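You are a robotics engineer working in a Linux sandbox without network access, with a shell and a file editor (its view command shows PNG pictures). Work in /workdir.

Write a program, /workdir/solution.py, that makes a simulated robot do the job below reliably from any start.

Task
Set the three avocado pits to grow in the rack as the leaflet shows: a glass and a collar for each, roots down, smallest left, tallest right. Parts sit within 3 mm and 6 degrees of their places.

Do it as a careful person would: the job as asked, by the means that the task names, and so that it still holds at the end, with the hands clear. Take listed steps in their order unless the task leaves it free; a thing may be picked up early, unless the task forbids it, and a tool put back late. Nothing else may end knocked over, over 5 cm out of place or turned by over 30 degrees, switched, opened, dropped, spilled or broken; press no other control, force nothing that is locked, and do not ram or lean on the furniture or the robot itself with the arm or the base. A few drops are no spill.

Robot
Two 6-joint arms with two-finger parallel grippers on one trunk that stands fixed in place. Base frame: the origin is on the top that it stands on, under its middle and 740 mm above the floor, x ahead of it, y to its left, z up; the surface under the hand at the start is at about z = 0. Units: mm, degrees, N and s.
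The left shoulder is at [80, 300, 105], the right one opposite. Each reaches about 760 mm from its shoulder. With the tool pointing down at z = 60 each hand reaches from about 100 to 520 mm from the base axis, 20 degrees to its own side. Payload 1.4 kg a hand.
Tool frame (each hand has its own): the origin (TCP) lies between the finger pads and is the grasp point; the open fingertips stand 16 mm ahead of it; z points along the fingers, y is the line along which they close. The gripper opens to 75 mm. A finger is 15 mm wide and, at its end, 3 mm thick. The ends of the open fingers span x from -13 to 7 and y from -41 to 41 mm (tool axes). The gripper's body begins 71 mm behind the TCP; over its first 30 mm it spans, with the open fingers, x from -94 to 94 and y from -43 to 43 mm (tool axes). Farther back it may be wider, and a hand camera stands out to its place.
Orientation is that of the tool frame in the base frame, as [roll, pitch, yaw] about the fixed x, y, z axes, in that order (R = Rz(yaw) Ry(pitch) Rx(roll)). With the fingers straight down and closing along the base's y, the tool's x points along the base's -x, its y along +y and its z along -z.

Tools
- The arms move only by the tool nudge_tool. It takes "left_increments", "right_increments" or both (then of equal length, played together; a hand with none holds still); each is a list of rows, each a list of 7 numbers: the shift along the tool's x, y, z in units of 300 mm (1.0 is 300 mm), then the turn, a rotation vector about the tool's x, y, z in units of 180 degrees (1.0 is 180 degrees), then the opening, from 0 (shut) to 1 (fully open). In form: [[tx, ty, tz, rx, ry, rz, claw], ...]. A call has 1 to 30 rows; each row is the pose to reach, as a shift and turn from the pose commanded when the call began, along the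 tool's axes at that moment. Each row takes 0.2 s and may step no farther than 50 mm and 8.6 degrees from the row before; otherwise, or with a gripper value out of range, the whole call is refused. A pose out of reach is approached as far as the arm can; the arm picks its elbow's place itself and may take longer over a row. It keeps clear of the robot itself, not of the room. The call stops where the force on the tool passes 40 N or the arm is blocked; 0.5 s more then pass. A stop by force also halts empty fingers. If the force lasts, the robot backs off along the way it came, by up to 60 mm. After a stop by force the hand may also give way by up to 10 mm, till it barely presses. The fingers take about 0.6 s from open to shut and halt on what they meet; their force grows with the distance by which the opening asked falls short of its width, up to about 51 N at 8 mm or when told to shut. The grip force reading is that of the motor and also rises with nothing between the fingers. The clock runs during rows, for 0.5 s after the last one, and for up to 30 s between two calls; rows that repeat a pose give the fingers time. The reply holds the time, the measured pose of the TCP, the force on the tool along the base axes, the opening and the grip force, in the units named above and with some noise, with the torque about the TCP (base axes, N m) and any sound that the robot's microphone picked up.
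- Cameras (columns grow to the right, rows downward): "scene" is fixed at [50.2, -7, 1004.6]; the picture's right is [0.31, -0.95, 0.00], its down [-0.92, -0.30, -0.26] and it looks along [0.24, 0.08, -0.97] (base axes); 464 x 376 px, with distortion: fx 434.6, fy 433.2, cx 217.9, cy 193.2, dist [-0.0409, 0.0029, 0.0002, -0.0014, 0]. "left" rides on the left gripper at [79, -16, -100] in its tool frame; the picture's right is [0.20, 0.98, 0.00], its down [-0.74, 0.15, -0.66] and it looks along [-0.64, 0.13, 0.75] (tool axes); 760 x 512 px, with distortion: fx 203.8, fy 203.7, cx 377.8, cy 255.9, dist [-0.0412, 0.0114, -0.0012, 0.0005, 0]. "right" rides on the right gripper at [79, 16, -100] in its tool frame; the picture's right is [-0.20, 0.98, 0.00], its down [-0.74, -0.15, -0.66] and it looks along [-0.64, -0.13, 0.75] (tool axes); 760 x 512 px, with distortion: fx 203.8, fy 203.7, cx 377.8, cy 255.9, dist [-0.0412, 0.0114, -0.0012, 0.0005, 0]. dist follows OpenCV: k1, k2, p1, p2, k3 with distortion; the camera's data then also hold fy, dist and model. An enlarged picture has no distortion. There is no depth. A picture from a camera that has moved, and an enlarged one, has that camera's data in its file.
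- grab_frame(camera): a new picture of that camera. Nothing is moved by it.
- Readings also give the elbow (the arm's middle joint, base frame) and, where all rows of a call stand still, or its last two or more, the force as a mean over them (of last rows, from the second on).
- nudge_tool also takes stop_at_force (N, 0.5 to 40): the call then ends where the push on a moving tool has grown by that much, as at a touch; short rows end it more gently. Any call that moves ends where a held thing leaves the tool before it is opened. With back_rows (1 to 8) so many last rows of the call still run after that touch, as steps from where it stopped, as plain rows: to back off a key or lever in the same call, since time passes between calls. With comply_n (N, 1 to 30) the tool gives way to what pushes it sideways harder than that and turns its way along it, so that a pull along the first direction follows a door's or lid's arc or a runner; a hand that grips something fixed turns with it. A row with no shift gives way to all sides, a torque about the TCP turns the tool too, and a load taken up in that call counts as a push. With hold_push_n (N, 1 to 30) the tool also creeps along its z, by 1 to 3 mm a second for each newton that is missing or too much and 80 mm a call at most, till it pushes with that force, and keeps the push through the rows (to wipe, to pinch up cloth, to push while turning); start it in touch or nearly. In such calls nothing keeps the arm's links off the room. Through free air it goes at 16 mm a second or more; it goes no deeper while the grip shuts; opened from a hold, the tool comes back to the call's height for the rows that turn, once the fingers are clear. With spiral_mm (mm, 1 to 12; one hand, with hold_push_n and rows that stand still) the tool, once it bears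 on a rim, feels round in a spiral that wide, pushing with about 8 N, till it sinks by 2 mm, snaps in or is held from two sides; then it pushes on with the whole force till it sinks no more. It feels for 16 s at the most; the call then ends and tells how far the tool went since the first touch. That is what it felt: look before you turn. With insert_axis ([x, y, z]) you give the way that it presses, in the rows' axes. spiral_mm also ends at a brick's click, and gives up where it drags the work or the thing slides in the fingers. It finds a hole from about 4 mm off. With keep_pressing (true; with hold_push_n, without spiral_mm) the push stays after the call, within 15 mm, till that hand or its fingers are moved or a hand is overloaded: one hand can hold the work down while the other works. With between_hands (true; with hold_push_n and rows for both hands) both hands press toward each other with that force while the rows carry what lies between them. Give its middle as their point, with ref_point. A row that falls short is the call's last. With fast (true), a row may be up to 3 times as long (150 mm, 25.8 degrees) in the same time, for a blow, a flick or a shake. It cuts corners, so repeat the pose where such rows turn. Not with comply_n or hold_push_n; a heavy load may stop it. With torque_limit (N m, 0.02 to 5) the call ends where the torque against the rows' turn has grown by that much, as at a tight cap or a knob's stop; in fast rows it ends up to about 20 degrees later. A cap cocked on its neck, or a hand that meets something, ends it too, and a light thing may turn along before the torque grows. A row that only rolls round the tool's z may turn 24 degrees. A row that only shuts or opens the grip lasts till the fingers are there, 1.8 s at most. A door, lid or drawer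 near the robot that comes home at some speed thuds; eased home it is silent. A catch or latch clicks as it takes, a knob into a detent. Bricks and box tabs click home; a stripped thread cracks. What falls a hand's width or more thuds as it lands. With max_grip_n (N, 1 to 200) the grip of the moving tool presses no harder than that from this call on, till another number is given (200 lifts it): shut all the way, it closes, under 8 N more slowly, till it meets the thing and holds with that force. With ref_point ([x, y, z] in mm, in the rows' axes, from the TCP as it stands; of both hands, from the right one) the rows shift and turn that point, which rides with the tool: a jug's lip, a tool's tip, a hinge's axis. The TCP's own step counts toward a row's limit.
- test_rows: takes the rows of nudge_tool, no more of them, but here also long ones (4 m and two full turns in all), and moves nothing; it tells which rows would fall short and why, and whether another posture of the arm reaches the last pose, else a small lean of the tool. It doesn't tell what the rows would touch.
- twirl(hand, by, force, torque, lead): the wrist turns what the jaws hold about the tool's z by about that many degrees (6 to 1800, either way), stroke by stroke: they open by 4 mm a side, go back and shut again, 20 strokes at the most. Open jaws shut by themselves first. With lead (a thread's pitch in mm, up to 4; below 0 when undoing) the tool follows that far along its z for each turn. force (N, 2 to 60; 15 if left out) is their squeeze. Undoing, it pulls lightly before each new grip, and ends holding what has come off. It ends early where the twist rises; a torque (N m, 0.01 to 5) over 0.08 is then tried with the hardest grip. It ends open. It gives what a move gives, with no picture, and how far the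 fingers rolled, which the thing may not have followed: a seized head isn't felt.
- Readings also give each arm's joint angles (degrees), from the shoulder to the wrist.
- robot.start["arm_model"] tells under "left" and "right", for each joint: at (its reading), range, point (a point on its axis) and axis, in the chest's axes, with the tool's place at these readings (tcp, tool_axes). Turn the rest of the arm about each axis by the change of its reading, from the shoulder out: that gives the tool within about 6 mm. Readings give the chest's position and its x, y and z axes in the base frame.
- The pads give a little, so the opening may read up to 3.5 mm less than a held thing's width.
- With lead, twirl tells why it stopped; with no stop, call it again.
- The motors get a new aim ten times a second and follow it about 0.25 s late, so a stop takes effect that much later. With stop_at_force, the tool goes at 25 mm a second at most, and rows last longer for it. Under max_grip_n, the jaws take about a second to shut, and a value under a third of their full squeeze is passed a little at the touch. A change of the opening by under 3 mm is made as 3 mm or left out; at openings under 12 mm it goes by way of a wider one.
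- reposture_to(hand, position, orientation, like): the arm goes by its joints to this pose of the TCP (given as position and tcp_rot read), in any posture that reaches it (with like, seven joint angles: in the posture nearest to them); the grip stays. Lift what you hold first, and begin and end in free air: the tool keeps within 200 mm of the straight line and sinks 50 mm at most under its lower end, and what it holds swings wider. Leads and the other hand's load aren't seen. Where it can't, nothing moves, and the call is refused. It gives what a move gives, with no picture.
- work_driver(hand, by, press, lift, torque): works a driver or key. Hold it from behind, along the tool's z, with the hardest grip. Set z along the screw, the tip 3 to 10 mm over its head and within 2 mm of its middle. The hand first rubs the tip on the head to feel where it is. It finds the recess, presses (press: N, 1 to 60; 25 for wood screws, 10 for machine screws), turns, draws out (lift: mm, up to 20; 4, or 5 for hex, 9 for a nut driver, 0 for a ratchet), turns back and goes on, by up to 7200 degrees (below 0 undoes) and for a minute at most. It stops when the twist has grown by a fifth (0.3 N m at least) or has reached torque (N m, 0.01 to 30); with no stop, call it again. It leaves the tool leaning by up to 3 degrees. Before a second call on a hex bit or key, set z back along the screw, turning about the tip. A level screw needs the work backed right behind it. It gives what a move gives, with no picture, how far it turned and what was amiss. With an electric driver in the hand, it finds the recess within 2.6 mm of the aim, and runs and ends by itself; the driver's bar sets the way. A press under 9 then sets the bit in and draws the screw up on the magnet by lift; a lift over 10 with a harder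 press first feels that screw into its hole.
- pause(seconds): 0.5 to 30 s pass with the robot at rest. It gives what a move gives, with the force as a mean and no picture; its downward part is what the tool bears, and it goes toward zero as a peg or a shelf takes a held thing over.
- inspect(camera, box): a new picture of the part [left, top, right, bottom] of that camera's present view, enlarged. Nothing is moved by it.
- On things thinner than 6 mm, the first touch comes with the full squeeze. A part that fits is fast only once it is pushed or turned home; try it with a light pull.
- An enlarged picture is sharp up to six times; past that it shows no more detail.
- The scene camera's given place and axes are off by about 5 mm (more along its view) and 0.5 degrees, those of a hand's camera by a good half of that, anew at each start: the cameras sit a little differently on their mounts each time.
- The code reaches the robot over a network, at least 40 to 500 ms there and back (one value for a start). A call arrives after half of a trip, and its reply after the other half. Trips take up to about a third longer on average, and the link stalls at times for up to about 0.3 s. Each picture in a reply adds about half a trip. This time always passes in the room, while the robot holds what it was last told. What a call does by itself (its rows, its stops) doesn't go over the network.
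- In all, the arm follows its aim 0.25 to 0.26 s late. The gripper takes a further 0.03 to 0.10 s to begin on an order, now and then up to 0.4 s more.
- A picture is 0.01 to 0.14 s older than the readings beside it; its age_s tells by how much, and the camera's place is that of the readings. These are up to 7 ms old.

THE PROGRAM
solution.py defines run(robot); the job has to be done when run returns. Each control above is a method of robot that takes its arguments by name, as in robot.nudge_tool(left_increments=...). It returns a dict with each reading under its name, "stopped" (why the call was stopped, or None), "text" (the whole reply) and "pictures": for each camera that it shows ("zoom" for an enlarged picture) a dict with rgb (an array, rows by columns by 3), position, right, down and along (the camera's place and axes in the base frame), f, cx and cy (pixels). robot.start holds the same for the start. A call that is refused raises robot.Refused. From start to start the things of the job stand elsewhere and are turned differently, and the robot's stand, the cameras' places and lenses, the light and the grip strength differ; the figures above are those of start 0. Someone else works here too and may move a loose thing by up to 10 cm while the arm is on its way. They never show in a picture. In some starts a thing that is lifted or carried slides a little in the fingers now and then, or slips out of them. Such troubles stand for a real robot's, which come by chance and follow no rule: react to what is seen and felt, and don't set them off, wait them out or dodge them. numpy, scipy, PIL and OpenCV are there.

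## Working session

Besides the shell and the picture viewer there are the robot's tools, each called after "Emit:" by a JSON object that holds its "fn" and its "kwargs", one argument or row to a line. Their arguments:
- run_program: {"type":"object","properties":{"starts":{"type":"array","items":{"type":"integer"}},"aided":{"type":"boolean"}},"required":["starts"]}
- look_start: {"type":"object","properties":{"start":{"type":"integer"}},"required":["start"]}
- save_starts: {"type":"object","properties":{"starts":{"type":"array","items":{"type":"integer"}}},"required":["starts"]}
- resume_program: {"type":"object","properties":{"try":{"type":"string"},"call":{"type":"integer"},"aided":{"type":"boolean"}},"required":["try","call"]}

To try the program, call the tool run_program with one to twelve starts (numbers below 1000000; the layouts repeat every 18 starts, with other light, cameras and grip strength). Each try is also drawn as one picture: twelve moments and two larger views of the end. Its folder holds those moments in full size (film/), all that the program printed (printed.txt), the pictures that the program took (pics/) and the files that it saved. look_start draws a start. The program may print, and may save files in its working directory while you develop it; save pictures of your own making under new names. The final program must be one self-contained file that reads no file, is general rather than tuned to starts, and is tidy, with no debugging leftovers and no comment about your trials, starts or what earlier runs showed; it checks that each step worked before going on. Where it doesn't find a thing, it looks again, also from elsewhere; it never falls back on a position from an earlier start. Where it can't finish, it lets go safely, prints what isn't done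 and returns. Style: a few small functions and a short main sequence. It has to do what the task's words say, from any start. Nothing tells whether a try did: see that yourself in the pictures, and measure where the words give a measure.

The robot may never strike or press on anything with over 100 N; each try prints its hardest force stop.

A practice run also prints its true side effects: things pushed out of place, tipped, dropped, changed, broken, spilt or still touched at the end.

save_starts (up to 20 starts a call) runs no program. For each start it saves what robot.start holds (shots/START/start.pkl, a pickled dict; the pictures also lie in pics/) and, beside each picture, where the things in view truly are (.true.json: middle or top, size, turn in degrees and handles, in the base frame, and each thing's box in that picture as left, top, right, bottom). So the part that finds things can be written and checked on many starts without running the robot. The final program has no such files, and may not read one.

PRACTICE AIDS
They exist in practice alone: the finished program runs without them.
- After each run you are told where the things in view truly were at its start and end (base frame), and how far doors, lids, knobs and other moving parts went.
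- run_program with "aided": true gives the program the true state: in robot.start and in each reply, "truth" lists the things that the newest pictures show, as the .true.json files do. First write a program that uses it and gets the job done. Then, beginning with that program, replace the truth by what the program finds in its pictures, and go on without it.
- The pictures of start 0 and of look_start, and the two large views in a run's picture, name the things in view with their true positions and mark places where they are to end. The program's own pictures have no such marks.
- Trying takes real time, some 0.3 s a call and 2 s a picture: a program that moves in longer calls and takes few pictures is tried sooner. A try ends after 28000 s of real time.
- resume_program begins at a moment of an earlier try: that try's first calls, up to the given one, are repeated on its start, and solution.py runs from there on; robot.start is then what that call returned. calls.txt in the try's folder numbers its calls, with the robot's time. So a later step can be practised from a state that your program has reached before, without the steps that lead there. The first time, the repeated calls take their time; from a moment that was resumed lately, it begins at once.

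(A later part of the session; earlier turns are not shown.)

View /workdir/runs/051_start30027/film.png

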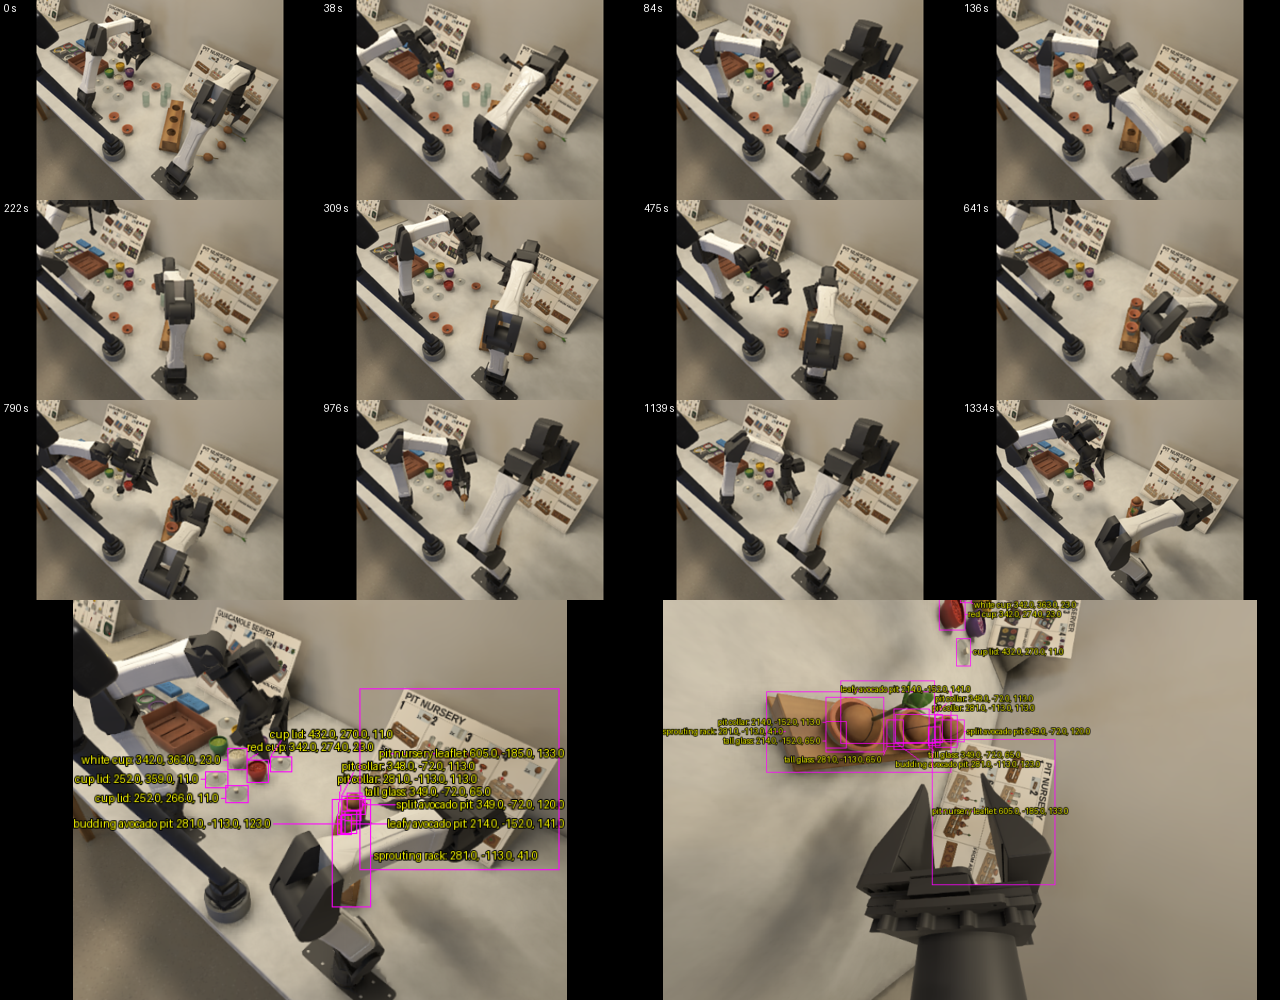

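```bash
cd /workdir; ls; ls src dev; wc -l src/*.py; cat src/80_job.py
```

```text
__pycache__
dev
log.txt
pics
runs
shots
solution.py
src
start0
view
dev:
__pycache__
again.py
aided.py
br.py
build.py
c1.py
c2.py
c3.py
c4.py
c5.py
c6.py
cc.py
cd.py
cs.py
ct.py
d1.py
d2.py
d3.py
d4.py
d5.py
d6.py
d7.py
d8.py
d9.py
dj.py
ds.py
e.py
ed.py
endv.py
ex.py
final_a.py
final_b.py
final_c.py
g1.py
g2.py
g3.py
g4.py
g5.py
g6.py
hooks.py
kin.py
lg.py
mm.sh
mock.py
nz.py
overview.py
pc.py
pl.py
poses.pkl
rm.py
rm2.py
rm3.py
rp.py
sab.py
sab2.py
short.py
sol.py
t1.py
t10.py
t11.py
t12.py
t2.py
t3.py
t4.py
t5.py
t6.py
t7.py
t8.py
t9.py
tile.py
tr.py
v1.py
v2.py
v3.py
v4.py
v5.py
v6.py
var.py
vis0.py
w1.py
x1.py
x1a.py
x2.py
x3.py
x4.py
x5.py
x5a.py
xb.py
xr.py
yw.py

src:
00_head.py
10_pose.py
20_shape.py
30_arm.py
40_pic.py
50_cell.py
60_look.py
70_find.py
80_job.py
   30 src/00_head.py
   61 src/10_pose.py
  198 src/20_shape.py
  249 src/30_arm.py
  192 src/40_pic.py
  266 src/50_cell.py
  161 src/60_look.py
  263 src/70_find.py
  403 src/80_job.py
 1823 total
# --------------------------------------------------------------- choosing grips

AZIMUTHS = turn(Z, np.arange(0, 360, 10))
STANDOFF, HOVER, LIFT = 65, 30, 60
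MEETING_POINT = (330, 0, 280)

# grip: the tool pose in the part's frame. rest: where it is put down on its way, if it is.
Plan = namedtuple("Plan", "cost arm part grip rest", defaults=[None])


def stance_costs(cell, arm, part, tools):
    """How tight it is to pass through all these tool poses; inf where it can't be done.

    Till the part is in the fingers something is kept in reserve, but less after setbacks.
    """
    joints = arm.solve(np.array(tools))
    margin, reserve = joint_margin(joints).min(0), 0 if arm.held else 3 / (1 + cell.setbacks)
    able, costs = margin > 1 + 2 * reserve, np.full(margin.shape, np.inf)
    for bump in cell.bumps:
        able &= (np.abs(tools - bump) > (0.3, 0.3, 0.3, 12)).any((-1, -2)).all(0)
    room = clearances(cell, arm, joints[:, able], open_gap(part), part).min(0)
    tightness = np.exp(-room / 10).sum(-1) + 6 * np.exp(-room.min(-1) / 2.5)
    strain = 40 / margin[able] + (joints[0, able, 0] / 45) ** 2
    costs[able] = np.where(room.min(-1) > reserve - 3, tightness + strain, np.inf)
    return costs


def open_gap(part):
    return part.kind.width + 14


def backed_off(tool):
    return slide(Z, 15) @ tool @ slide(Z, -55)


def picking_costs(cell, arm, part, tools):
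    passed = [tools @ slide(Z, -short) for short in np.linspace(0, STANDOFF, 5)]
    return stance_costs(cell, arm, part, passed + [slide(Z, LIFT) @ tools])


def lifting_costs(cell, arm, part, start, grips):
    """The picking costs of those grips from which the part's weight doesn't twist it."""
    levers = (start @ grips - start @ slide(Z, part.shape.middle))[..., :2, 3]
    return np.where(length(levers) < 22, picking_costs(cell, arm, part, start @ grips), np.inf)


def placing_costs(cell, arm, part, tools):
    passed = [slide(Z, height) @ tools for height in (0, part.kind.depth + HOVER)]
    return stance_costs(cell, arm, part, passed + [backed_off(tools)])


def cheapest(plans):
    return min(plans, key=lambda plan: plan.cost)


def plan_move(cell, part, start, end=None):
    """The best way to take a part from one pose to another, turned any way about its axis.

    Without an end it is taken for the other hand. After setbacks, chance has a say, so that
    other ways get tried.
    """
    plans = []
    for arm in cell.arms:
        grips = AZIMUTHS[:, None] @ (part.kind.offers if end is None else part.kind.grips)
        picking = lifting_costs(cell, arm, part, start, grips)
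        costs = picking.min(0) + 0.7 * np.arange(len(grips[0]))
        if end is not None:
            costs += placing_costs(cell, arm, part, end @ grips).min(0)
        costs += cell.random.uniform(0, 2 * cell.setbacks, len(costs))
        best = np.argmin(costs)
        plans.append(Plan(costs[best], arm, part, grips[np.argmin(picking[:, best]), best]))
    return cheapest(plans)


def free_rests(cell, part):
    """Poses, in random order, in which a part can be left clear of the other things."""
    within = (TABLE @ BEARINGS.T < cell.extent - 25).all(1)
    for spot in cell.random.permutation(TABLE[within]):
        pose = shift(spot) @ cell.random.choice(part.shape.rests)
        centres = moved(pose, part.shape.balls[:, :3])
        if all(thing.distance(centres).min() > 45 for thing in cell.things(part)):
            yield pose


def plan_relay(cell, part, rest, place):
    there = plan_move(cell, part, grip_frame(part), rest)
    return there._replace(cost=there.cost + plan_move(cell, part, rest, place).cost, rest=rest)


def grip_frame(part):
    """The frame for a part's grips; a pit in its collar is taken as if it stood upright."""
    return shift(part.pose()[:3, 3]) if part.is_pit and part.carrier else part.pose()


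def plan_step(cell, step):
    """How to bring a part to its place or, failing that, to where it can be retaken."""
    kind, place = cell.parts[step].kind, cell.place(step)
    parts = [part for part in cell.parts if part.kind is kind and part not in cell.placed.values()]
    parts = [part for part in parts if part.carrier] or parts
    plan = cheapest(plan_move(cell, part, grip_frame(part), place) for part in parts)
    if plan.cost == np.inf:
        plan = cheapest([plan] + [plan_relay(cell, part, rest, place) for part in parts
                                  for rest in islice(free_rests(cell, part), 30)])
    if plan.cost == np.inf and kind.offers:
        plan = cheapest(plan_move(cell, part, grip_frame(part)) for part in parts)
    if plan.cost == np.inf:
        cell.lose(plan.part)
        raise Setback(f"no grip takes the {kind.name} to its place")
    return plan


def plan_meeting(cell, giver, place):
    """A posture in which an arm offers its part to the other hand, and that hand's grip.

    The grip is one that suits the place or else one of the best for the table.
    """
    taker, part, postures = cell.other(giver), giver.held, random_postures(cell)
    grips = AZIMUTHS[:, None] @ part.kind.grips[:6]
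    tools = giver.links(postures)[-1]
    poses = tools @ inverse(giver.pose()) @ part.pose()
    near = np.argsort(length(poses[:, :3, 3] - MEETING_POINT))[:300]
    costs = np.array([picking_costs(cell, taker, part, pose @ grips) for pose in poses[near]])
    costs += picking_costs(cell, giver, part, tools[near])[:, None, None]
    costs += np.minimum(placing_costs(cell, taker, part, place @ grips).min(0), range(30, 90, 10))
    for index, row in zip(near, costs):
        able = row < np.inf
        centres, radii = taker.balls(taker.solve(poses[index] @ grips[able]), open_gap(part))
        apart = ball_distance(centres, *giver.balls(postures[index], open_gap(part))) - radii
        row[able] += np.where(apart.min(-1) > 8, 3 * np.exp(-apart / 15).sum(-1), np.inf)
    if costs.min() == np.inf:
        raise Setback(f"the other hand can't take the {part.name}")
    best = np.unravel_index(np.argmin(costs), costs.shape)
    return postures[near[best[0]]], grips[best[1:]]


# ---------------------------------------------------------- picking and placing

IN_HAND, SEATED, BEDDED = np.array([2, 1, 2, 3, 4, 3]), spread(1, 2), spread(0.2, 4)
PRESSES = np.array([6.5, 6.5, 0, 0])


def take_hold(cell, arm, part, grip):
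    """Look, close in, look again and grip the part."""
    arm.gap = open_gap(part)
    travel(cell, arm, arm.solve(grip_frame(part) @ grip @ slide(Z, -STANDOFF)))
    keep_track(cell)
    for short, tolerance in ((35, 3), (6, 1.5)):
        if not (look(cell, arm.camera, [part])[0] or look_all_round(cell, [part])[0]):
            cell.lose(part)
            raise Setback(f"the {part.name} isn't where it was")
        if part.shape.colour == GLASS and part.last_seen is not None and not part.carrier:
            check_ends(cell, arm.camera, part)
        tool = grip_frame(part) @ grip @ slide(Z, -short)
        joints = arm.solve(tool)
        if joint_margin(joints) < -1 or clearances(cell, arm, joints, arm.gap, part).min() < -4:
            give_way(cell, arm, f"there is no room to take the {part.name} as planned")
        settle(cell, arm, tool, tolerance)
    settle(cell, arm, grip_frame(part) @ grip, 1)
    set_fingers(cell, arm, 0, max_grip_n=part.kind.force)
    check_hold(cell, arm, part)
    off_centre = (inverse(arm.pose()) @ grip_frame(part) @ grip)[Y, 3]
    part.put(shift(-off_centre * arm.pose()[:3, Y]) @ part.pose(), IN_HAND, arm)
    arm.held = part


def pick(cell, arm, part, grip):
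    lift = part.kind.depth + HOVER if part.carrier else LIFT
    park(cell, cell.other(arm))
    take_hold(cell, arm, part, grip)
    part.taken_from = part.pose()
    glide(cell, arm, slide(Z, lift) @ arm.pose())
    check_hold(cell, arm)
    look_all_round(cell, [part])


def hand_over(cell, giver, place):
    """Pass the held part to the other hand."""
    taker, part = cell.other(giver), giver.held
    posture, grip = plan_meeting(cell, giver, place)
    travel(cell, giver, posture)
    check_hold(cell, giver)
    take_hold(cell, taker, part, grip)
    giver.held = None
    set_fingers(cell, giver, open_gap(part))
    glide(cell, giver, giver.pose() @ slide(Z, -STANDOFF))
    park(cell, giver)
    check_hold(cell, taker)
    look_all_round(cell, [part])


def check_hold(cell, arm, part=None):
    part = part or arm.held
    if part and abs(arm.felt_gap - part.kind.width + 1) > 6:
        arm.held = None
        cell.lose(part)
        raise Setback(f"the {part.name} isn't in the fingers")


def tool_for(arm, pose, height=0):
    """The tool pose that brings the held part so high over this pose."""
    return slide(Z, height) @ pose @ inverse(arm.held.pose()) @ arm.pose()


def held_costs(cell, arm, pose):
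    """How tight it is to bring the held part to this pose, for each turn about its axis."""
    return placing_costs(cell, arm, arm.held, tool_for(arm, pose @ AZIMUTHS, 2))


def carry_over(cell, arm, pose):
    """Carry the held part over a pose; tells how it is turned about its axis there."""
    costs = held_costs(cell, arm, pose)
    if costs.min() == np.inf:
        raise Blocked(f"the {arm.held.name} can't be placed as it is held")
    azimuth = AZIMUTHS[np.argmin(costs)]
    travel(cell, arm, arm.solve(tool_for(arm, pose @ azimuth, arm.held.kind.depth + HOVER)))
    check_hold(cell, arm)
    return azimuth


def watch_from_side(cell, arm, seated):
    """Bring the other arm's camera to where it sees across the fingers that place a part."""
    other, part = cell.other(arm), arm.held
    points = moved(slide(Z, -HOVER) @ part.pose(), part.shape.balls[:, :3])
    across = unit(seated[:3, Y] * (1, 1, 0))
    across *= np.sign(across @ (other.foot - seated)[:3, 3])
    eye = points.mean(0) + 250 * across + (0, 0, 100)
    go_and_face(cell, other, points, eye, arm.solve(np.array([seated, backed_off(seated)])))


def put_in(cell, arm, step):
    """Carry the held part over its place, line it up by sight, lower it and let it go."""
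    part, kind = arm.held, arm.held.kind
    under = cell.bearer(step)
    azimuth = carry_over(cell, arm, cell.place(step))

    def seat():
        pose = cell.place(step)
        if part.is_pit:
            pose[:2, 3] = moved(under.pose(), [(0, 0, 15)])[0, :2]
        return pose @ azimuth

    def line_up(height, tolerance, reach):
        """Hold the part so high over its seat, truest at this reach below its origin."""
        check_hold(cell, arm)
        if not all(look_all_round(cell, [under, part])):
            keep_track(cell)
            raise Setback(f"the {part.name} and the {under.name} don't show as expected")
        point = moved(inverse(arm.pose()) @ part.pose(), [(0, 0, -reach)])[0]
        settle(cell, arm, tool_for(arm, seat(), height), (tolerance, tolerance, 1.5), point)

    watch_from_side(cell, arm, tool_for(arm, seat()))
    if under is not cell.rack:
        look_all_round(cell, [cell.rack])
    line_up(kind.depth + 8, 1.5, 0)
    if part.is_pit:
        line_up(kind.depth + 3, 1.2, kind.depth)
        lower(cell, arm, tool_for(arm, seat(), 10))
        line_up(4, 0.5, 0)
        bed_in(cell, arm, under, seat())
    else:
        line_up(kind.depth + 3, 0.5, 0)
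        lower(cell, arm, tool_for(arm, seat(), 2))
        let_go(cell, arm, seat(), SEATED, under)


def bed_in(cell, arm, collar, seat):
    """Touch a pit into the collar's cone, which centres it, or else it rolls askew.

    The fingers open in the same move, so that the arm bears on the glass for a moment only.
    """
    over_rim = moved(inverse(collar.pose()) @ tool_for(arm, seat), [FINGERTIP])[0, Z] - COLLAR_TOP
    tools = tool_for(arm, seat, max(0, 1.5 - over_rim) - PRESSES)
    arm.gap = open_gap(arm.held)
    send(cell, arm, arm.reading_at(arm.solve(tools)), shut_rows=1)
    cell.estimate.loosen(collar.block, level_spread(0.7, 0))
    let_go(cell, arm, seat, BEDDED, collar)


def put_down(cell, arm, rest):
    """Leave the held part on the table."""
    rest = rest @ carry_over(cell, arm, rest)
    look_all_round(cell, [arm.held])
    lower(cell, arm, tool_for(arm, rest, 1))
    let_go(cell, arm, rest, ON_TABLE)


def lower(cell, arm, tool):
    """Go down slowly, and come back up if something is in the way."""
    start = arm.pose()
    way = twist_between(start, tool)
    shares = np.linspace(0, 1, min(int(length(way) / 4), 28) + 2)[1:]
    line = start @ from_twist(np.outer(shares, way))
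    send(cell, arm, arm.reading_at(arm.solve(line)), stop_at_force=18)
    check_hold(cell, arm)
    if arm.pose()[Z, 3] - tool[Z, 3] > 4.5:
        glide(cell, arm, slide(Z, HOVER) @ start)
        raise Setback(f"the {arm.held.name} doesn't go in")


def let_go(cell, arm, pose, freedom, carrier=None):
    part, arm.held = arm.held, None
    part.put(pose, freedom, carrier)
    set_fingers(cell, arm, open_gap(part))
    glide(cell, arm, backed_off(arm.pose()))


def sits_in_place(cell, part, step):
    """Whether a part is seen to sit in its place; in doubt, look from elsewhere."""
    points = moved(cell.place(step), part.shape.balls[:, :3]) + (0, 0, 30)
    for arm in (None, *cell.arms):
        if arm:
            go_and_face(cell, arm, points, viewpoint(arm, points.mean(0), 215, 68))
        seen = look_all_round(cell, [cell.bearer(step), part])[1]
        error = inverse(cell.place(step)) @ part.pose()
        doubt = np.sqrt(cell.estimate.covariance.diagonal()[part.block[3:5]].sum())
        if seen and length(error[:3, 3]) < 2.5 and tilt(error) + doubt < 5:
            return True
    if not seen:
        cell.lose(part)
    return False


# ---------------------------------------------------------------------- the job

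def bring_part(cell, step):
    """Bring a part to this step's place and tell which, or bring one a stage nearer."""
    for arm in cell.arms:
        if arm.held:
            park(cell, cell.other(arm))
            part = arm.held
            break
    else:
        _, arm, part, grip, rest = plan_step(cell, step)
        pick(cell, arm, part, grip)
        if rest is not None:
            put_down(cell, arm, rest)
            return None
    if part.kind.offers and held_costs(cell, arm, cell.place(step)).min() == np.inf:
        hand_over(cell, arm, cell.place(step))
        arm = cell.other(arm)
    put_in(cell, arm, step)
    return part


def do_step(cell, step):
    there = [part for part in cell.parts if part.kind is cell.parts[step].kind
             and length((part.pose() - cell.place(step))[:3, 3]) < 2.3 and tilt(part.pose()) < 3.5]
    part = there[0] if there else bring_part(cell, step)
    if part:
        if not sits_in_place(cell, part, step):
            raise Setback(f"the {part.name} doesn't sit in its place")
        cell.placed[step], cell.setbacks, cell.bumps = part, 0, []


def empty_hand(cell, arm):
    """Leave what the hand holds on the table, open it and raise it."""
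    with suppress(Setback):
        check_hold(cell, arm)
    if arm.held and not cell.seeking():
        rests = [*islice(free_rests(cell, arm.held), 100), arm.held.taken_from]
        costs = [held_costs(cell, arm, rest).min() for rest in rests[:-1]] + [1e6]
        put_down(cell, arm, rests[np.argmin(costs)])
    if not arm.held and not arm.gap:
        set_fingers(cell, arm, FULL_GAP)
    for _ in range(int((165 - arm.pose()[Z, 3]) / 30)):
        glide(cell, arm, slide(Z, 30) @ arm.pose())


def withdraw(cell):
    """Leave both hands empty and parked, as far as that can be done."""
    for _, action, arm in product(range(2), (empty_hand, park), cell.arms):
        with suppress(Setback):
            action(cell, arm)


def review(cell):
    """Stand back from the rack, and make sure that all is still in its place."""
    withdraw(cell)
    points = np.array([part.pose()[:3, 3] for part in cell.parts])
    for arm in cell.arms:
        go_and_face(cell, arm, points, viewpoint(arm, points.mean(0), 380, 40))
    keep_track(cell)


def run(robot):
    cell = Cell(robot)
    for _ in range(50):
        try:
            find_all(cell)
            do_step(cell, cell.open_steps()[0])
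            if not cell.open_steps():
                review(cell)
        except Setback as setback:
            print(f"Setback: {setback}.")
            cell.setbacks += 1
            withdraw(cell)
        if not cell.open_steps() or cell.setbacks > PATIENCE or cell.broken:
            break
    missing = [cell.parts[step].name for step in cell.open_steps()]
    missing += ["a glass that broke"] * cell.broken
    if missing:
        withdraw(cell)
    print("Not in place: " + ", ".join(missing) if missing else "All parts are in place.")
```

```bash
cd /workdir; cat src/50_cell.py; cat dev/cd.py; cat dev/again.py; cat dev/build.py
```

```text
# --------------------------------------------------------------------- the cell

# grips: tool poses in the part's frame, the best first. offers: grips that leave room
# for the other hand's. width, force: the gap and the squeeze when it is held. seat:
# the height of its place in the rack. depth: how far it goes in from where it enters.
Kind = namedtuple("Kind", "name shape grips offers width force seat depth")


def grips_at(height, leans, contact=(0, 0, 0)):
    """Tool poses that bring a point between the pads to this height on a part's axis."""
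    return list(slide(Z, height) @ turn(Y, 180 - np.array(leans)) @ inverse(shift(contact)))


def pit_kind(name, root_end, stem_end, leafy=False):
    spare = grips_at(2, [-90, 105, -75, -105, 120, -60, -120, 135], (0.5, 0, 11))
    askew = [grip @ turn(Z, angle) for grip in spare[:5] for angle in (-25, 25)]
    grips = grips_at(0.5, [75, 82, 67, 90, 60], (7, 0, 10)) + spare + askew
    return Kind(name, pit_shape(root_end, stem_end, leafy), grips, [], 36, 15, 129, -4 - root_end)


def kinds_in_order():
    """The kind of part for each step of the leaflet."""
    grips = (grips_at(85, [30, 40, 20, 10, 0]) + grips_at(81, [50, 60, 70, 78], (0, 0, 4))
             + grips_at(60, [55, 45, 65], (0, 0, 6)))
    offers = (grips_at(40, [-90, 110, -110, 130, -130, -70], (0, 0, 6))
              + grips_at(28, [90, 75, -50], (0, 0, 6)) + grips_at(58, [-90, -110, 120], (0, 0, 6))
              + grips_at(5, [180, 160, -160]))
    glass = Kind("glass", glass_shape(), grips, offers, 40, 30, RACK_FLOOR, RACK_TOP - RACK_FLOOR)
    grips = grips_at(18, [16, 24, 8, 0, 32, 40, -8, -24], (-2, 0, 4))
    offers = grips_at(17.5, [180, 160, -160, 135, -135, 110, -110, -90], (0.5, 0, 12))
    collar = Kind("collar", collar_shape(), grips, offers, 54, 30, 101, 9)
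    return [glass] * 3 + [collar] * 3 + [
        pit_kind("split pit", -44, 25.8), pit_kind("budding pit", -60, 47.8),
        pit_kind("leafy pit", -79, 71.5, leafy=True)]


class Part(Thing):
    def __init__(self, estimate, kind):
        super().__init__(estimate, kind.name, kind.shape)
        self.kind, self.is_pit, self.taken_from = kind, kind.shape.colour == SEED, None


BEARINGS = around(1, 0)[::3]
PATIENCE = 7


class Cell:
    """The robot, and all that is known about the things around it.

    placed: the part for each step that is done. heading: the way along the rack from left
    to right. extent: for each bearing, how far out the job's things have been seen.
    setbacks: how many there have been since a step was last done. bumps: the tool poses
    in which a hand was held up since then. broken: whether glass was heard to break.
    """

    def __init__(self, robot):
        self.robot, self.estimate = robot, Estimate()
        self.random = np.random.default_rng(0)
        self.arms = [Arm(self.estimate, name, robot.start) for name in ("left", "right")]
        self.scene = Camera(self.estimate, "scene", robot.start)
        self.rack = Thing(self.estimate, "rack", rack_shape())
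        self.leaflet = Thing(self.estimate, "leaflet", leaflet_shape())
        self.parts = [Part(self.estimate, kind) for kind in kinds_in_order()]
        self.placed, self.heading, self.setbacks, self.bumps = {}, None, 0, []
        self.extent, self.broken = np.full(len(BEARINGS), -1000.0), False

    def other(self, arm):
        return self.arms[arm is self.arms[0]]

    def things(self, but=None):
        return [thing for thing in [self.rack, self.leaflet] + self.parts
                if thing.known and thing is not but]

    def lost(self):
        return [thing for thing in [self.rack] + self.parts if not thing.known]

    def seeking(self):
        return bool(self.lost()) and self.setbacks <= PATIENCE

    def lose(self, thing):
        if any(arm.held is thing for arm in self.arms):
            return
        for part in self.parts:
            if part.is_pit and part.carrier is thing:
                self.lose(part)
        thing.forget()
        self.bumps = []
        self.placed = {step: part for step, part in self.placed.items() if part is not thing}

    def open_steps(self):
        return [step for step in range(len(self.parts)) if step not in self.placed]

    def place(self, step):
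        """Where the part of this step belongs."""
        along = HOLE_PITCH * (step % 3 - 1)
        return self.rack.pose() @ shift((along, 0, self.parts[step].kind.seat))

    def bearer(self, step):
        """What centres the part of this step: a pit's collar, or else the rack."""
        return self.placed.get(step - 3, self.rack) if self.parts[step].is_pit else self.rack


# ----------------------------------------------------------------- keeping clear

LOST_HEIGHT, CLUTTER_HEIGHT, BARE_AROUND, OPEN_AROUND = 130, 50, 45, 180
PARKED = np.array([0, -20, 58, 66, 90, 0])


def trunk_distance(points):
    """Distance to the trunk, and to the room around the plates that the arms stand on."""
    trunk = length(points[..., :2]) - np.interp(points[..., Z], (55, 115), (54, 28))
    return np.minimum(trunk, box_distance(np.abs(points), (60, 300, 0), (36, 100, 32)) - 18)


def unknown_distance(cell, points):
    """Distance to what may be around the job's area: low clutter, and walls farther off."""
    out = points @ BEARINGS.T
    clutter = np.maximum(points[..., Z] - CLUTTER_HEIGHT, BARE_AROUND + (cell.extent - out).min(-1))
    spanned = np.max([cell.extent] + [BEARINGS @ arm.foot[:3, 3] for arm in cell.arms], 0)
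    ahead_and_aside = [0, 4, 12]
    return np.minimum(clutter, OPEN_AROUND + (spanned - out)[..., ahead_and_aside].min(-1))


def lost_distance(cell, arm, points):
    """Distance to where a lost thing may be: on the table, or on the rack if the arm isn't."""
    def over_rack(points):
        from_rack = moved(inverse(cell.rack.pose()), points)
        return box_distance(from_rack, (0, 0, 100), (130, 45, LOST_HEIGHT))

    centres, radii = arm.balls(arm.joints, arm.felt_gap)
    off_rack = cell.rack.known and np.all(over_rack(centres) > radii)
    return np.minimum(points[..., Z] - LOST_HEIGHT, over_rack(points) if off_rack else np.inf)


def room_around(cell, points, but=None):
    return np.min([points[..., Z], trunk_distance(points), unknown_distance(cell, points)]
                  + [thing.distance(points) for thing in cell.things(but)], 0)


def clearances(cell, arm, joints, gap, part=None):
    """Room around each sphere of the arm and its load, at these joint readings.

    With a part given, it is the room for handling that part with the other arm parked.
    """
    centres, radii = arm.balls(joints, gap)
    upper, hand = len(np.vstack(LINK_BALLS[:2])), len(np.vstack(LINK_BALLS))
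    if arm.held and not part:
        pose = arm.links(joints)[-1] @ inverse(arm.pose()) @ arm.held.pose()
        centres = np.concatenate([centres, moved(pose, arm.held.shape.balls[:, :3])], -2)
        radii = np.r_[radii, arm.held.shape.balls[:, 3]]
    other = cell.other(arm)
    apart = ball_distance(centres, *other.balls(PARKED if part else other.joints, FULL_GAP))
    room = np.minimum(room_around(cell, centres, part or arm.held), apart - (40 if part else 15))
    own = ball_distance(centres[..., hand:, :], centres[..., :upper, :], radii[:upper])
    room[..., hand:] = np.minimum(room[..., hand:], own - 15)
    if cell.seeking():
        lost = lost_distance(cell, arm, centres[..., upper:, :])
        room[..., upper:] = np.minimum(room[..., upper:], lost)
    return (room - radii)[..., len(LINK_BALLS[0]):]


def subdivided(corners, count):
    return np.vstack([corners[0]] + [np.linspace(start, end, count + 1)[1:]
                                     for start, end in zip(corners, corners[1:])])


def is_clear(cell, arm, corners, distance):
    """Whether a path keeps this distance, or gains it where its ends have less."""
    joints = subdivided(corners, 12)
    if joint_margin(joints).min() < min(2, joint_margin(joints[0])):
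        return False
    room = clearances(cell, arm, joints, arm.felt_gap)
    way = np.r_[0, np.cumsum(length(np.diff(joints, axis=0)))][:, None]
    wanted = np.minimum(room[0] + way / 2, room[-1] + (way[-1] - way) / 2) - 3
    return np.all(room >= np.minimum(wanted, distance))


def route(cell, arm, goal):
    """Corners of a free path to these joint readings: straight, or bent at random."""
    straight = arm.joints + np.outer([0, 0.15, 0.85, 1], goal - arm.joints)
    for distance, size in product((25, 12), np.linspace(0, 40, 300)):
        bends = size * (cell.random.normal(size=6) + 0.4 * cell.random.normal(size=(2, 6)))
        corners = straight + np.pad(bends * (0.5, 1, 1, 1, 0.7, 0.5), ((1, 1), (0, 0)))
        if is_clear(cell, arm, corners, distance):
            return corners
    raise Blocked(f"no free path for the {arm.name} arm")


# ----------------------------------------------------------------------- moving

def send(cell, arm, readings, shut_rows=0, **options):
    """Move through these tool readings in one call; tells why it stopped early.

    The fingers go to the arm's gap, after staying shut for so many rows.
    """
    twists = twist_between(arm.reading, np.array(readings)) / spread(300, 180)
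    rows = np.c_[twists, (np.arange(len(twists)) >= shut_rows) * arm.gap / FULL_GAP].tolist()
    try:
        reply = cell.robot.nudge_tool(**{arm.name + "_increments": rows}, **options)
    except cell.robot.Refused as refusal:
        raise Setback(f"a move was refused: {refusal}") from refusal
    arm.read(reply)
    cell.broken |= "crash" in (reply.get("heard") or "")
    return reply["stopped"] or next((key for key in reply if "out of reach" in key), None)


def give_way(cell, arm, reason):
    """End a move that gets no farther, and note the pose so that later plans avoid it."""
    cell.bumps.append(arm.pose())
    raise Setback(f"the {arm.name} arm fell short: {reason}")


def follow(cell, arm, corners, pace):
    """Move along a path in joint space at about this many mm a row."""
    joints = subdivided(corners, 200)
    readings = arm.reading_at(joints)
    steps = twist_between(readings[:-1], readings[1:])
    rows = np.r_[0, np.cumsum(np.maximum(length(steps[:, :3]) / pace, length(steps[:, 3:]) / 6))]
    marks = np.linspace(0, rows[-1], int(rows[-1]) + 2)[1:]
    chosen = np.r_[np.searchsorted(rows, marks), -1]
    for part in np.array_split(chosen, len(chosen) // 30 + 1):
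        stopped = send(cell, arm, readings[part])
        if stopped or length(twist_between(arm.reading, readings[part[-1]])) > 25:
            give_way(cell, arm, stopped or "it didn't follow")


def glide(cell, arm, tool, pace=15):
    """Move the tool straight to this pose."""
    start = arm.pose()
    line = start @ from_twist(np.outer(np.linspace(0, 1, 6), twist_between(start, tool)))
    joints = arm.solve(line[1:])
    if joint_margin(joints).min() < -1:
        raise Setback(f"a pose is out of the {arm.name} arm's reach")
    follow(cell, arm, np.vstack([arm.joints, joints]), pace)


def settle(cell, arm, tool, tolerance, point=(0, 0, 0)):
    """Glide until a point that rides on the tool is this near to where it belongs.

    Each move ends a little at random, so a small tolerance takes many.
    """
    shortfall, free_force = np.zeros(3), arm.force
    for attempt in range(25):
        if length((moved(arm.pose(), [point]) - moved(tool, [point])) / tolerance)[0] < 1:
            return
        aim = arm.pose() @ from_twist(twist_between(arm.pose(), tool) * (0.7 if attempt else 1))
        glide(cell, arm, aim)
        shortfall += (aim - arm.pose())[:3, 3]
        if length(shortfall) > 10 or length(arm.force - free_force) > 15:
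            give_way(cell, arm, "something is in the way")


def travel(cell, arm, joints):
    follow(cell, arm, route(cell, arm, joints), 30)


def park(cell, arm):
    if length(arm.joints - PARKED) > 5:
        travel(cell, arm, PARKED)


def set_fingers(cell, arm, gap, **options):
    arm.gap = gap
    send(cell, arm, [arm.reading] * 5, **options)


# dev only: collar centring variants; stops after the collars
_put_in = put_in; _K3 = [0]; _VARS = 'DDB'
def _mouth(t): return moved(t.pose(), [(0, 0, 85 if t.name == 'glass' else 4)])[0, :2]
def put_in(cell, arm, step):
    if step < 3 or step > 5: return _put_in(cell, arm, step)
    _K3[0] += 1; v = _VARS[_K3[0] % len(_VARS)]
    part, kind = arm.held, arm.held.kind; glass = cell.placed[step - 3]
    azimuth = carry_over(cell, arm, cell.place(step))
    cell.estimate.loosen(glass.block, level_spread(0.3, 0))
    def seat():
        pose = cell.place(step)
        if v != 'A': pose[:2, 3] = _mouth(glass)
        return pose @ azimuth
    def line_up(height, tolerance, under):
        check_hold(cell, arm)
        seen = look_all_round(cell, [under, part]); log('SEEN', under.name, seen)
        if not all(seen) and under is cell.rack:
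            keep_track(cell); raise Setback("don't show")
        point = moved(inverse(arm.pose()) @ part.pose(), [(0, 0, 4)])[0]
        settle(cell, arm, tool_for(arm, seat(), height), (tolerance, tolerance, 1.5), point)
    watch_from_side(cell, arm, tool_for(arm, seat()))
    line_up(kind.depth + 8, 1.5, cell.rack)
    if v == 'D': set_fingers(cell, arm, 0, max_grip_n=3)
    if v in 'BD': line_up(kind.depth, 0.3, glass)
    else:
        line_up(kind.depth + 3, 0.5, glass); lower(cell, arm, tool_for(arm, seat(), 2))
    y = unit(arm.pose()[:2, Y]); A = np.array([(y[1], -y[0]), y])
    before = A @ (_mouth(part) - _mouth(glass)); h = (part.pose() - seat())[2, 3]; t = tilt(part.pose())
    let_go(cell, arm, seat(), SEATED, cell.rack)
    look_all_round(cell, [glass, part]); after = _mouth(part) - _mouth(glass)
    T = [t for c in ('left', 'right', 'scene') for t in cell.robot.r.grab_frame(camera=c)['truth']]
    tr = [min((x for x in T if n in x['name']), key=lambda x: length(x['centre'][:2] - _mouth(glass)))['centre'][:2] for n in ('collar', 'glass')]
    log('CC #%d' % _N[0], v, ' '.join('%.2f' % x for x in np.r_[h, t, before, A @ after, after, np.subtract(*tr)]))
_do_step3 = do_step; _AGAIN3 = {}
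def do_step(cell, step):
    while 6 > step >= 3 and _AGAIN3.get(step, 0) < 2:
        _AGAIN3[step] = _AGAIN3.get(step, 0) + 1
        part = bring_part(cell, step)
        if not part: return
    _do_step3(cell, step)

def _soft(cell, arm, collar, seat):
    h = PRESSES[0]; part = arm.held
    set_fingers(cell, arm, 0, max_grip_n=3)
    look_all_round(cell, [collar, part]); seat = seat.copy(); seat[:2, 3] = moved(collar.pose(), [(0, 0, 15)])[0, :2]
    settle(cell, arm, tool_for(arm, seat, h), (0.35, 0.35, 0.8), (inverse(arm.pose()) @ part.pose())[:3, 3])
    P = part.pose(); A = _REL['A']; _REL.update(off=A @ (P - seat)[:3, 3], h=(P - seat)[2, 3], t=np.degrees(A @ P[:3, Z]))
    let_go(cell, arm, seat, BEDDED, collar)
_bed_in = _soft; _VAR = [[1.5], [3]]; _TIMES = 2
# re-seat each pit several times and log the tilt
_bed_in = bed_in; _REL = {}; _K = [0]
def bed_in(cell, arm, carrier, pose):
    global PRESSES
    p = arm.held; V = globals().get('_VAR') or [PRESSES]; _K[0] += 1; PRESSES = np.array(V[_K[0] % len(V)]); _REL['v'] = '/'.join('%g' % x for x in PRESSES)
    if p.is_pit and carrier:
        y = unit(arm.pose()[:3, Y] * (1, 1, 0)); A = np.array([np.cross(y, (0, 0, 1)), y])
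        P = p.pose(); _REL.update(A=A, off=A @ (P - pose)[:3, 3], h=(P - pose)[2, 3], t=np.degrees(A @ P[:3, Z]), c=moved(carrier.pose(), [(0, 0, 15)])[0], lean=180 - tilt(arm.pose()), arm=arm.name[0])
    _bed_in(cell, arm, carrier, pose)
_sits2 = sits_in_place
def sits_in_place(cell, part, step):
    r = _sits2(cell, part, step)
    if part.is_pit and part.known and _REL:
        t = [t['tilt'] for t in cell.robot.truth or [] if part.name.split()[0] in t['name']] or [-1]
        if t == [-1] and cell.robot.truth is not None: t = [t['tilt'] for t in cell.robot.r.grab_frame(camera='left')['truth'] if part.name.split()[0] in t['name']] or [-1]
        A = _REL['A']; d = np.sqrt(cell.estimate.covariance.diagonal()[part.block[3:5]].sum())
        v = np.r_[_REL['lean'], _REL['h'], _REL['off'], _REL['t'], np.degrees(A @ part.pose()[:3, Z]), A @ (moved(cell.bearer(step).pose(), [(0, 0, 15)])[0] - _REL['c']), d, t[0], r]
        log('DROP #%d' % _N[0], _REL['v'], part.name[:4], ' '.join('%.2f' % x for x in v)); _REL.clear()
    return r
_do_step2 = do_step; _AGAIN = {}
def do_step(cell, step):
    while step >= 6 and _AGAIN.get(step, 0) < globals().get('_TIMES', 4):
        _AGAIN[step] = _AGAIN.get(step, 0) + 1
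        part = bring_part(cell, step)
        if not part: return
        sits_in_place(cell, part, step); find_all(cell)
    _do_step2(cell, step)
import glob,sys
src=''.join(open(f).read() for f in sorted(glob.glob('/workdir/src/*.py'))).rstrip()+'\n'
open('/workdir/dev/sol.py','w').write(src)
if len(sys.argv)>1:
    extra=''.join('\n\n'+open(f'/workdir/dev/{a}.py').read() for a in sys.argv[1:] if a!='final')
    open('/workdir/solution.py','w').write(src+extra)
```

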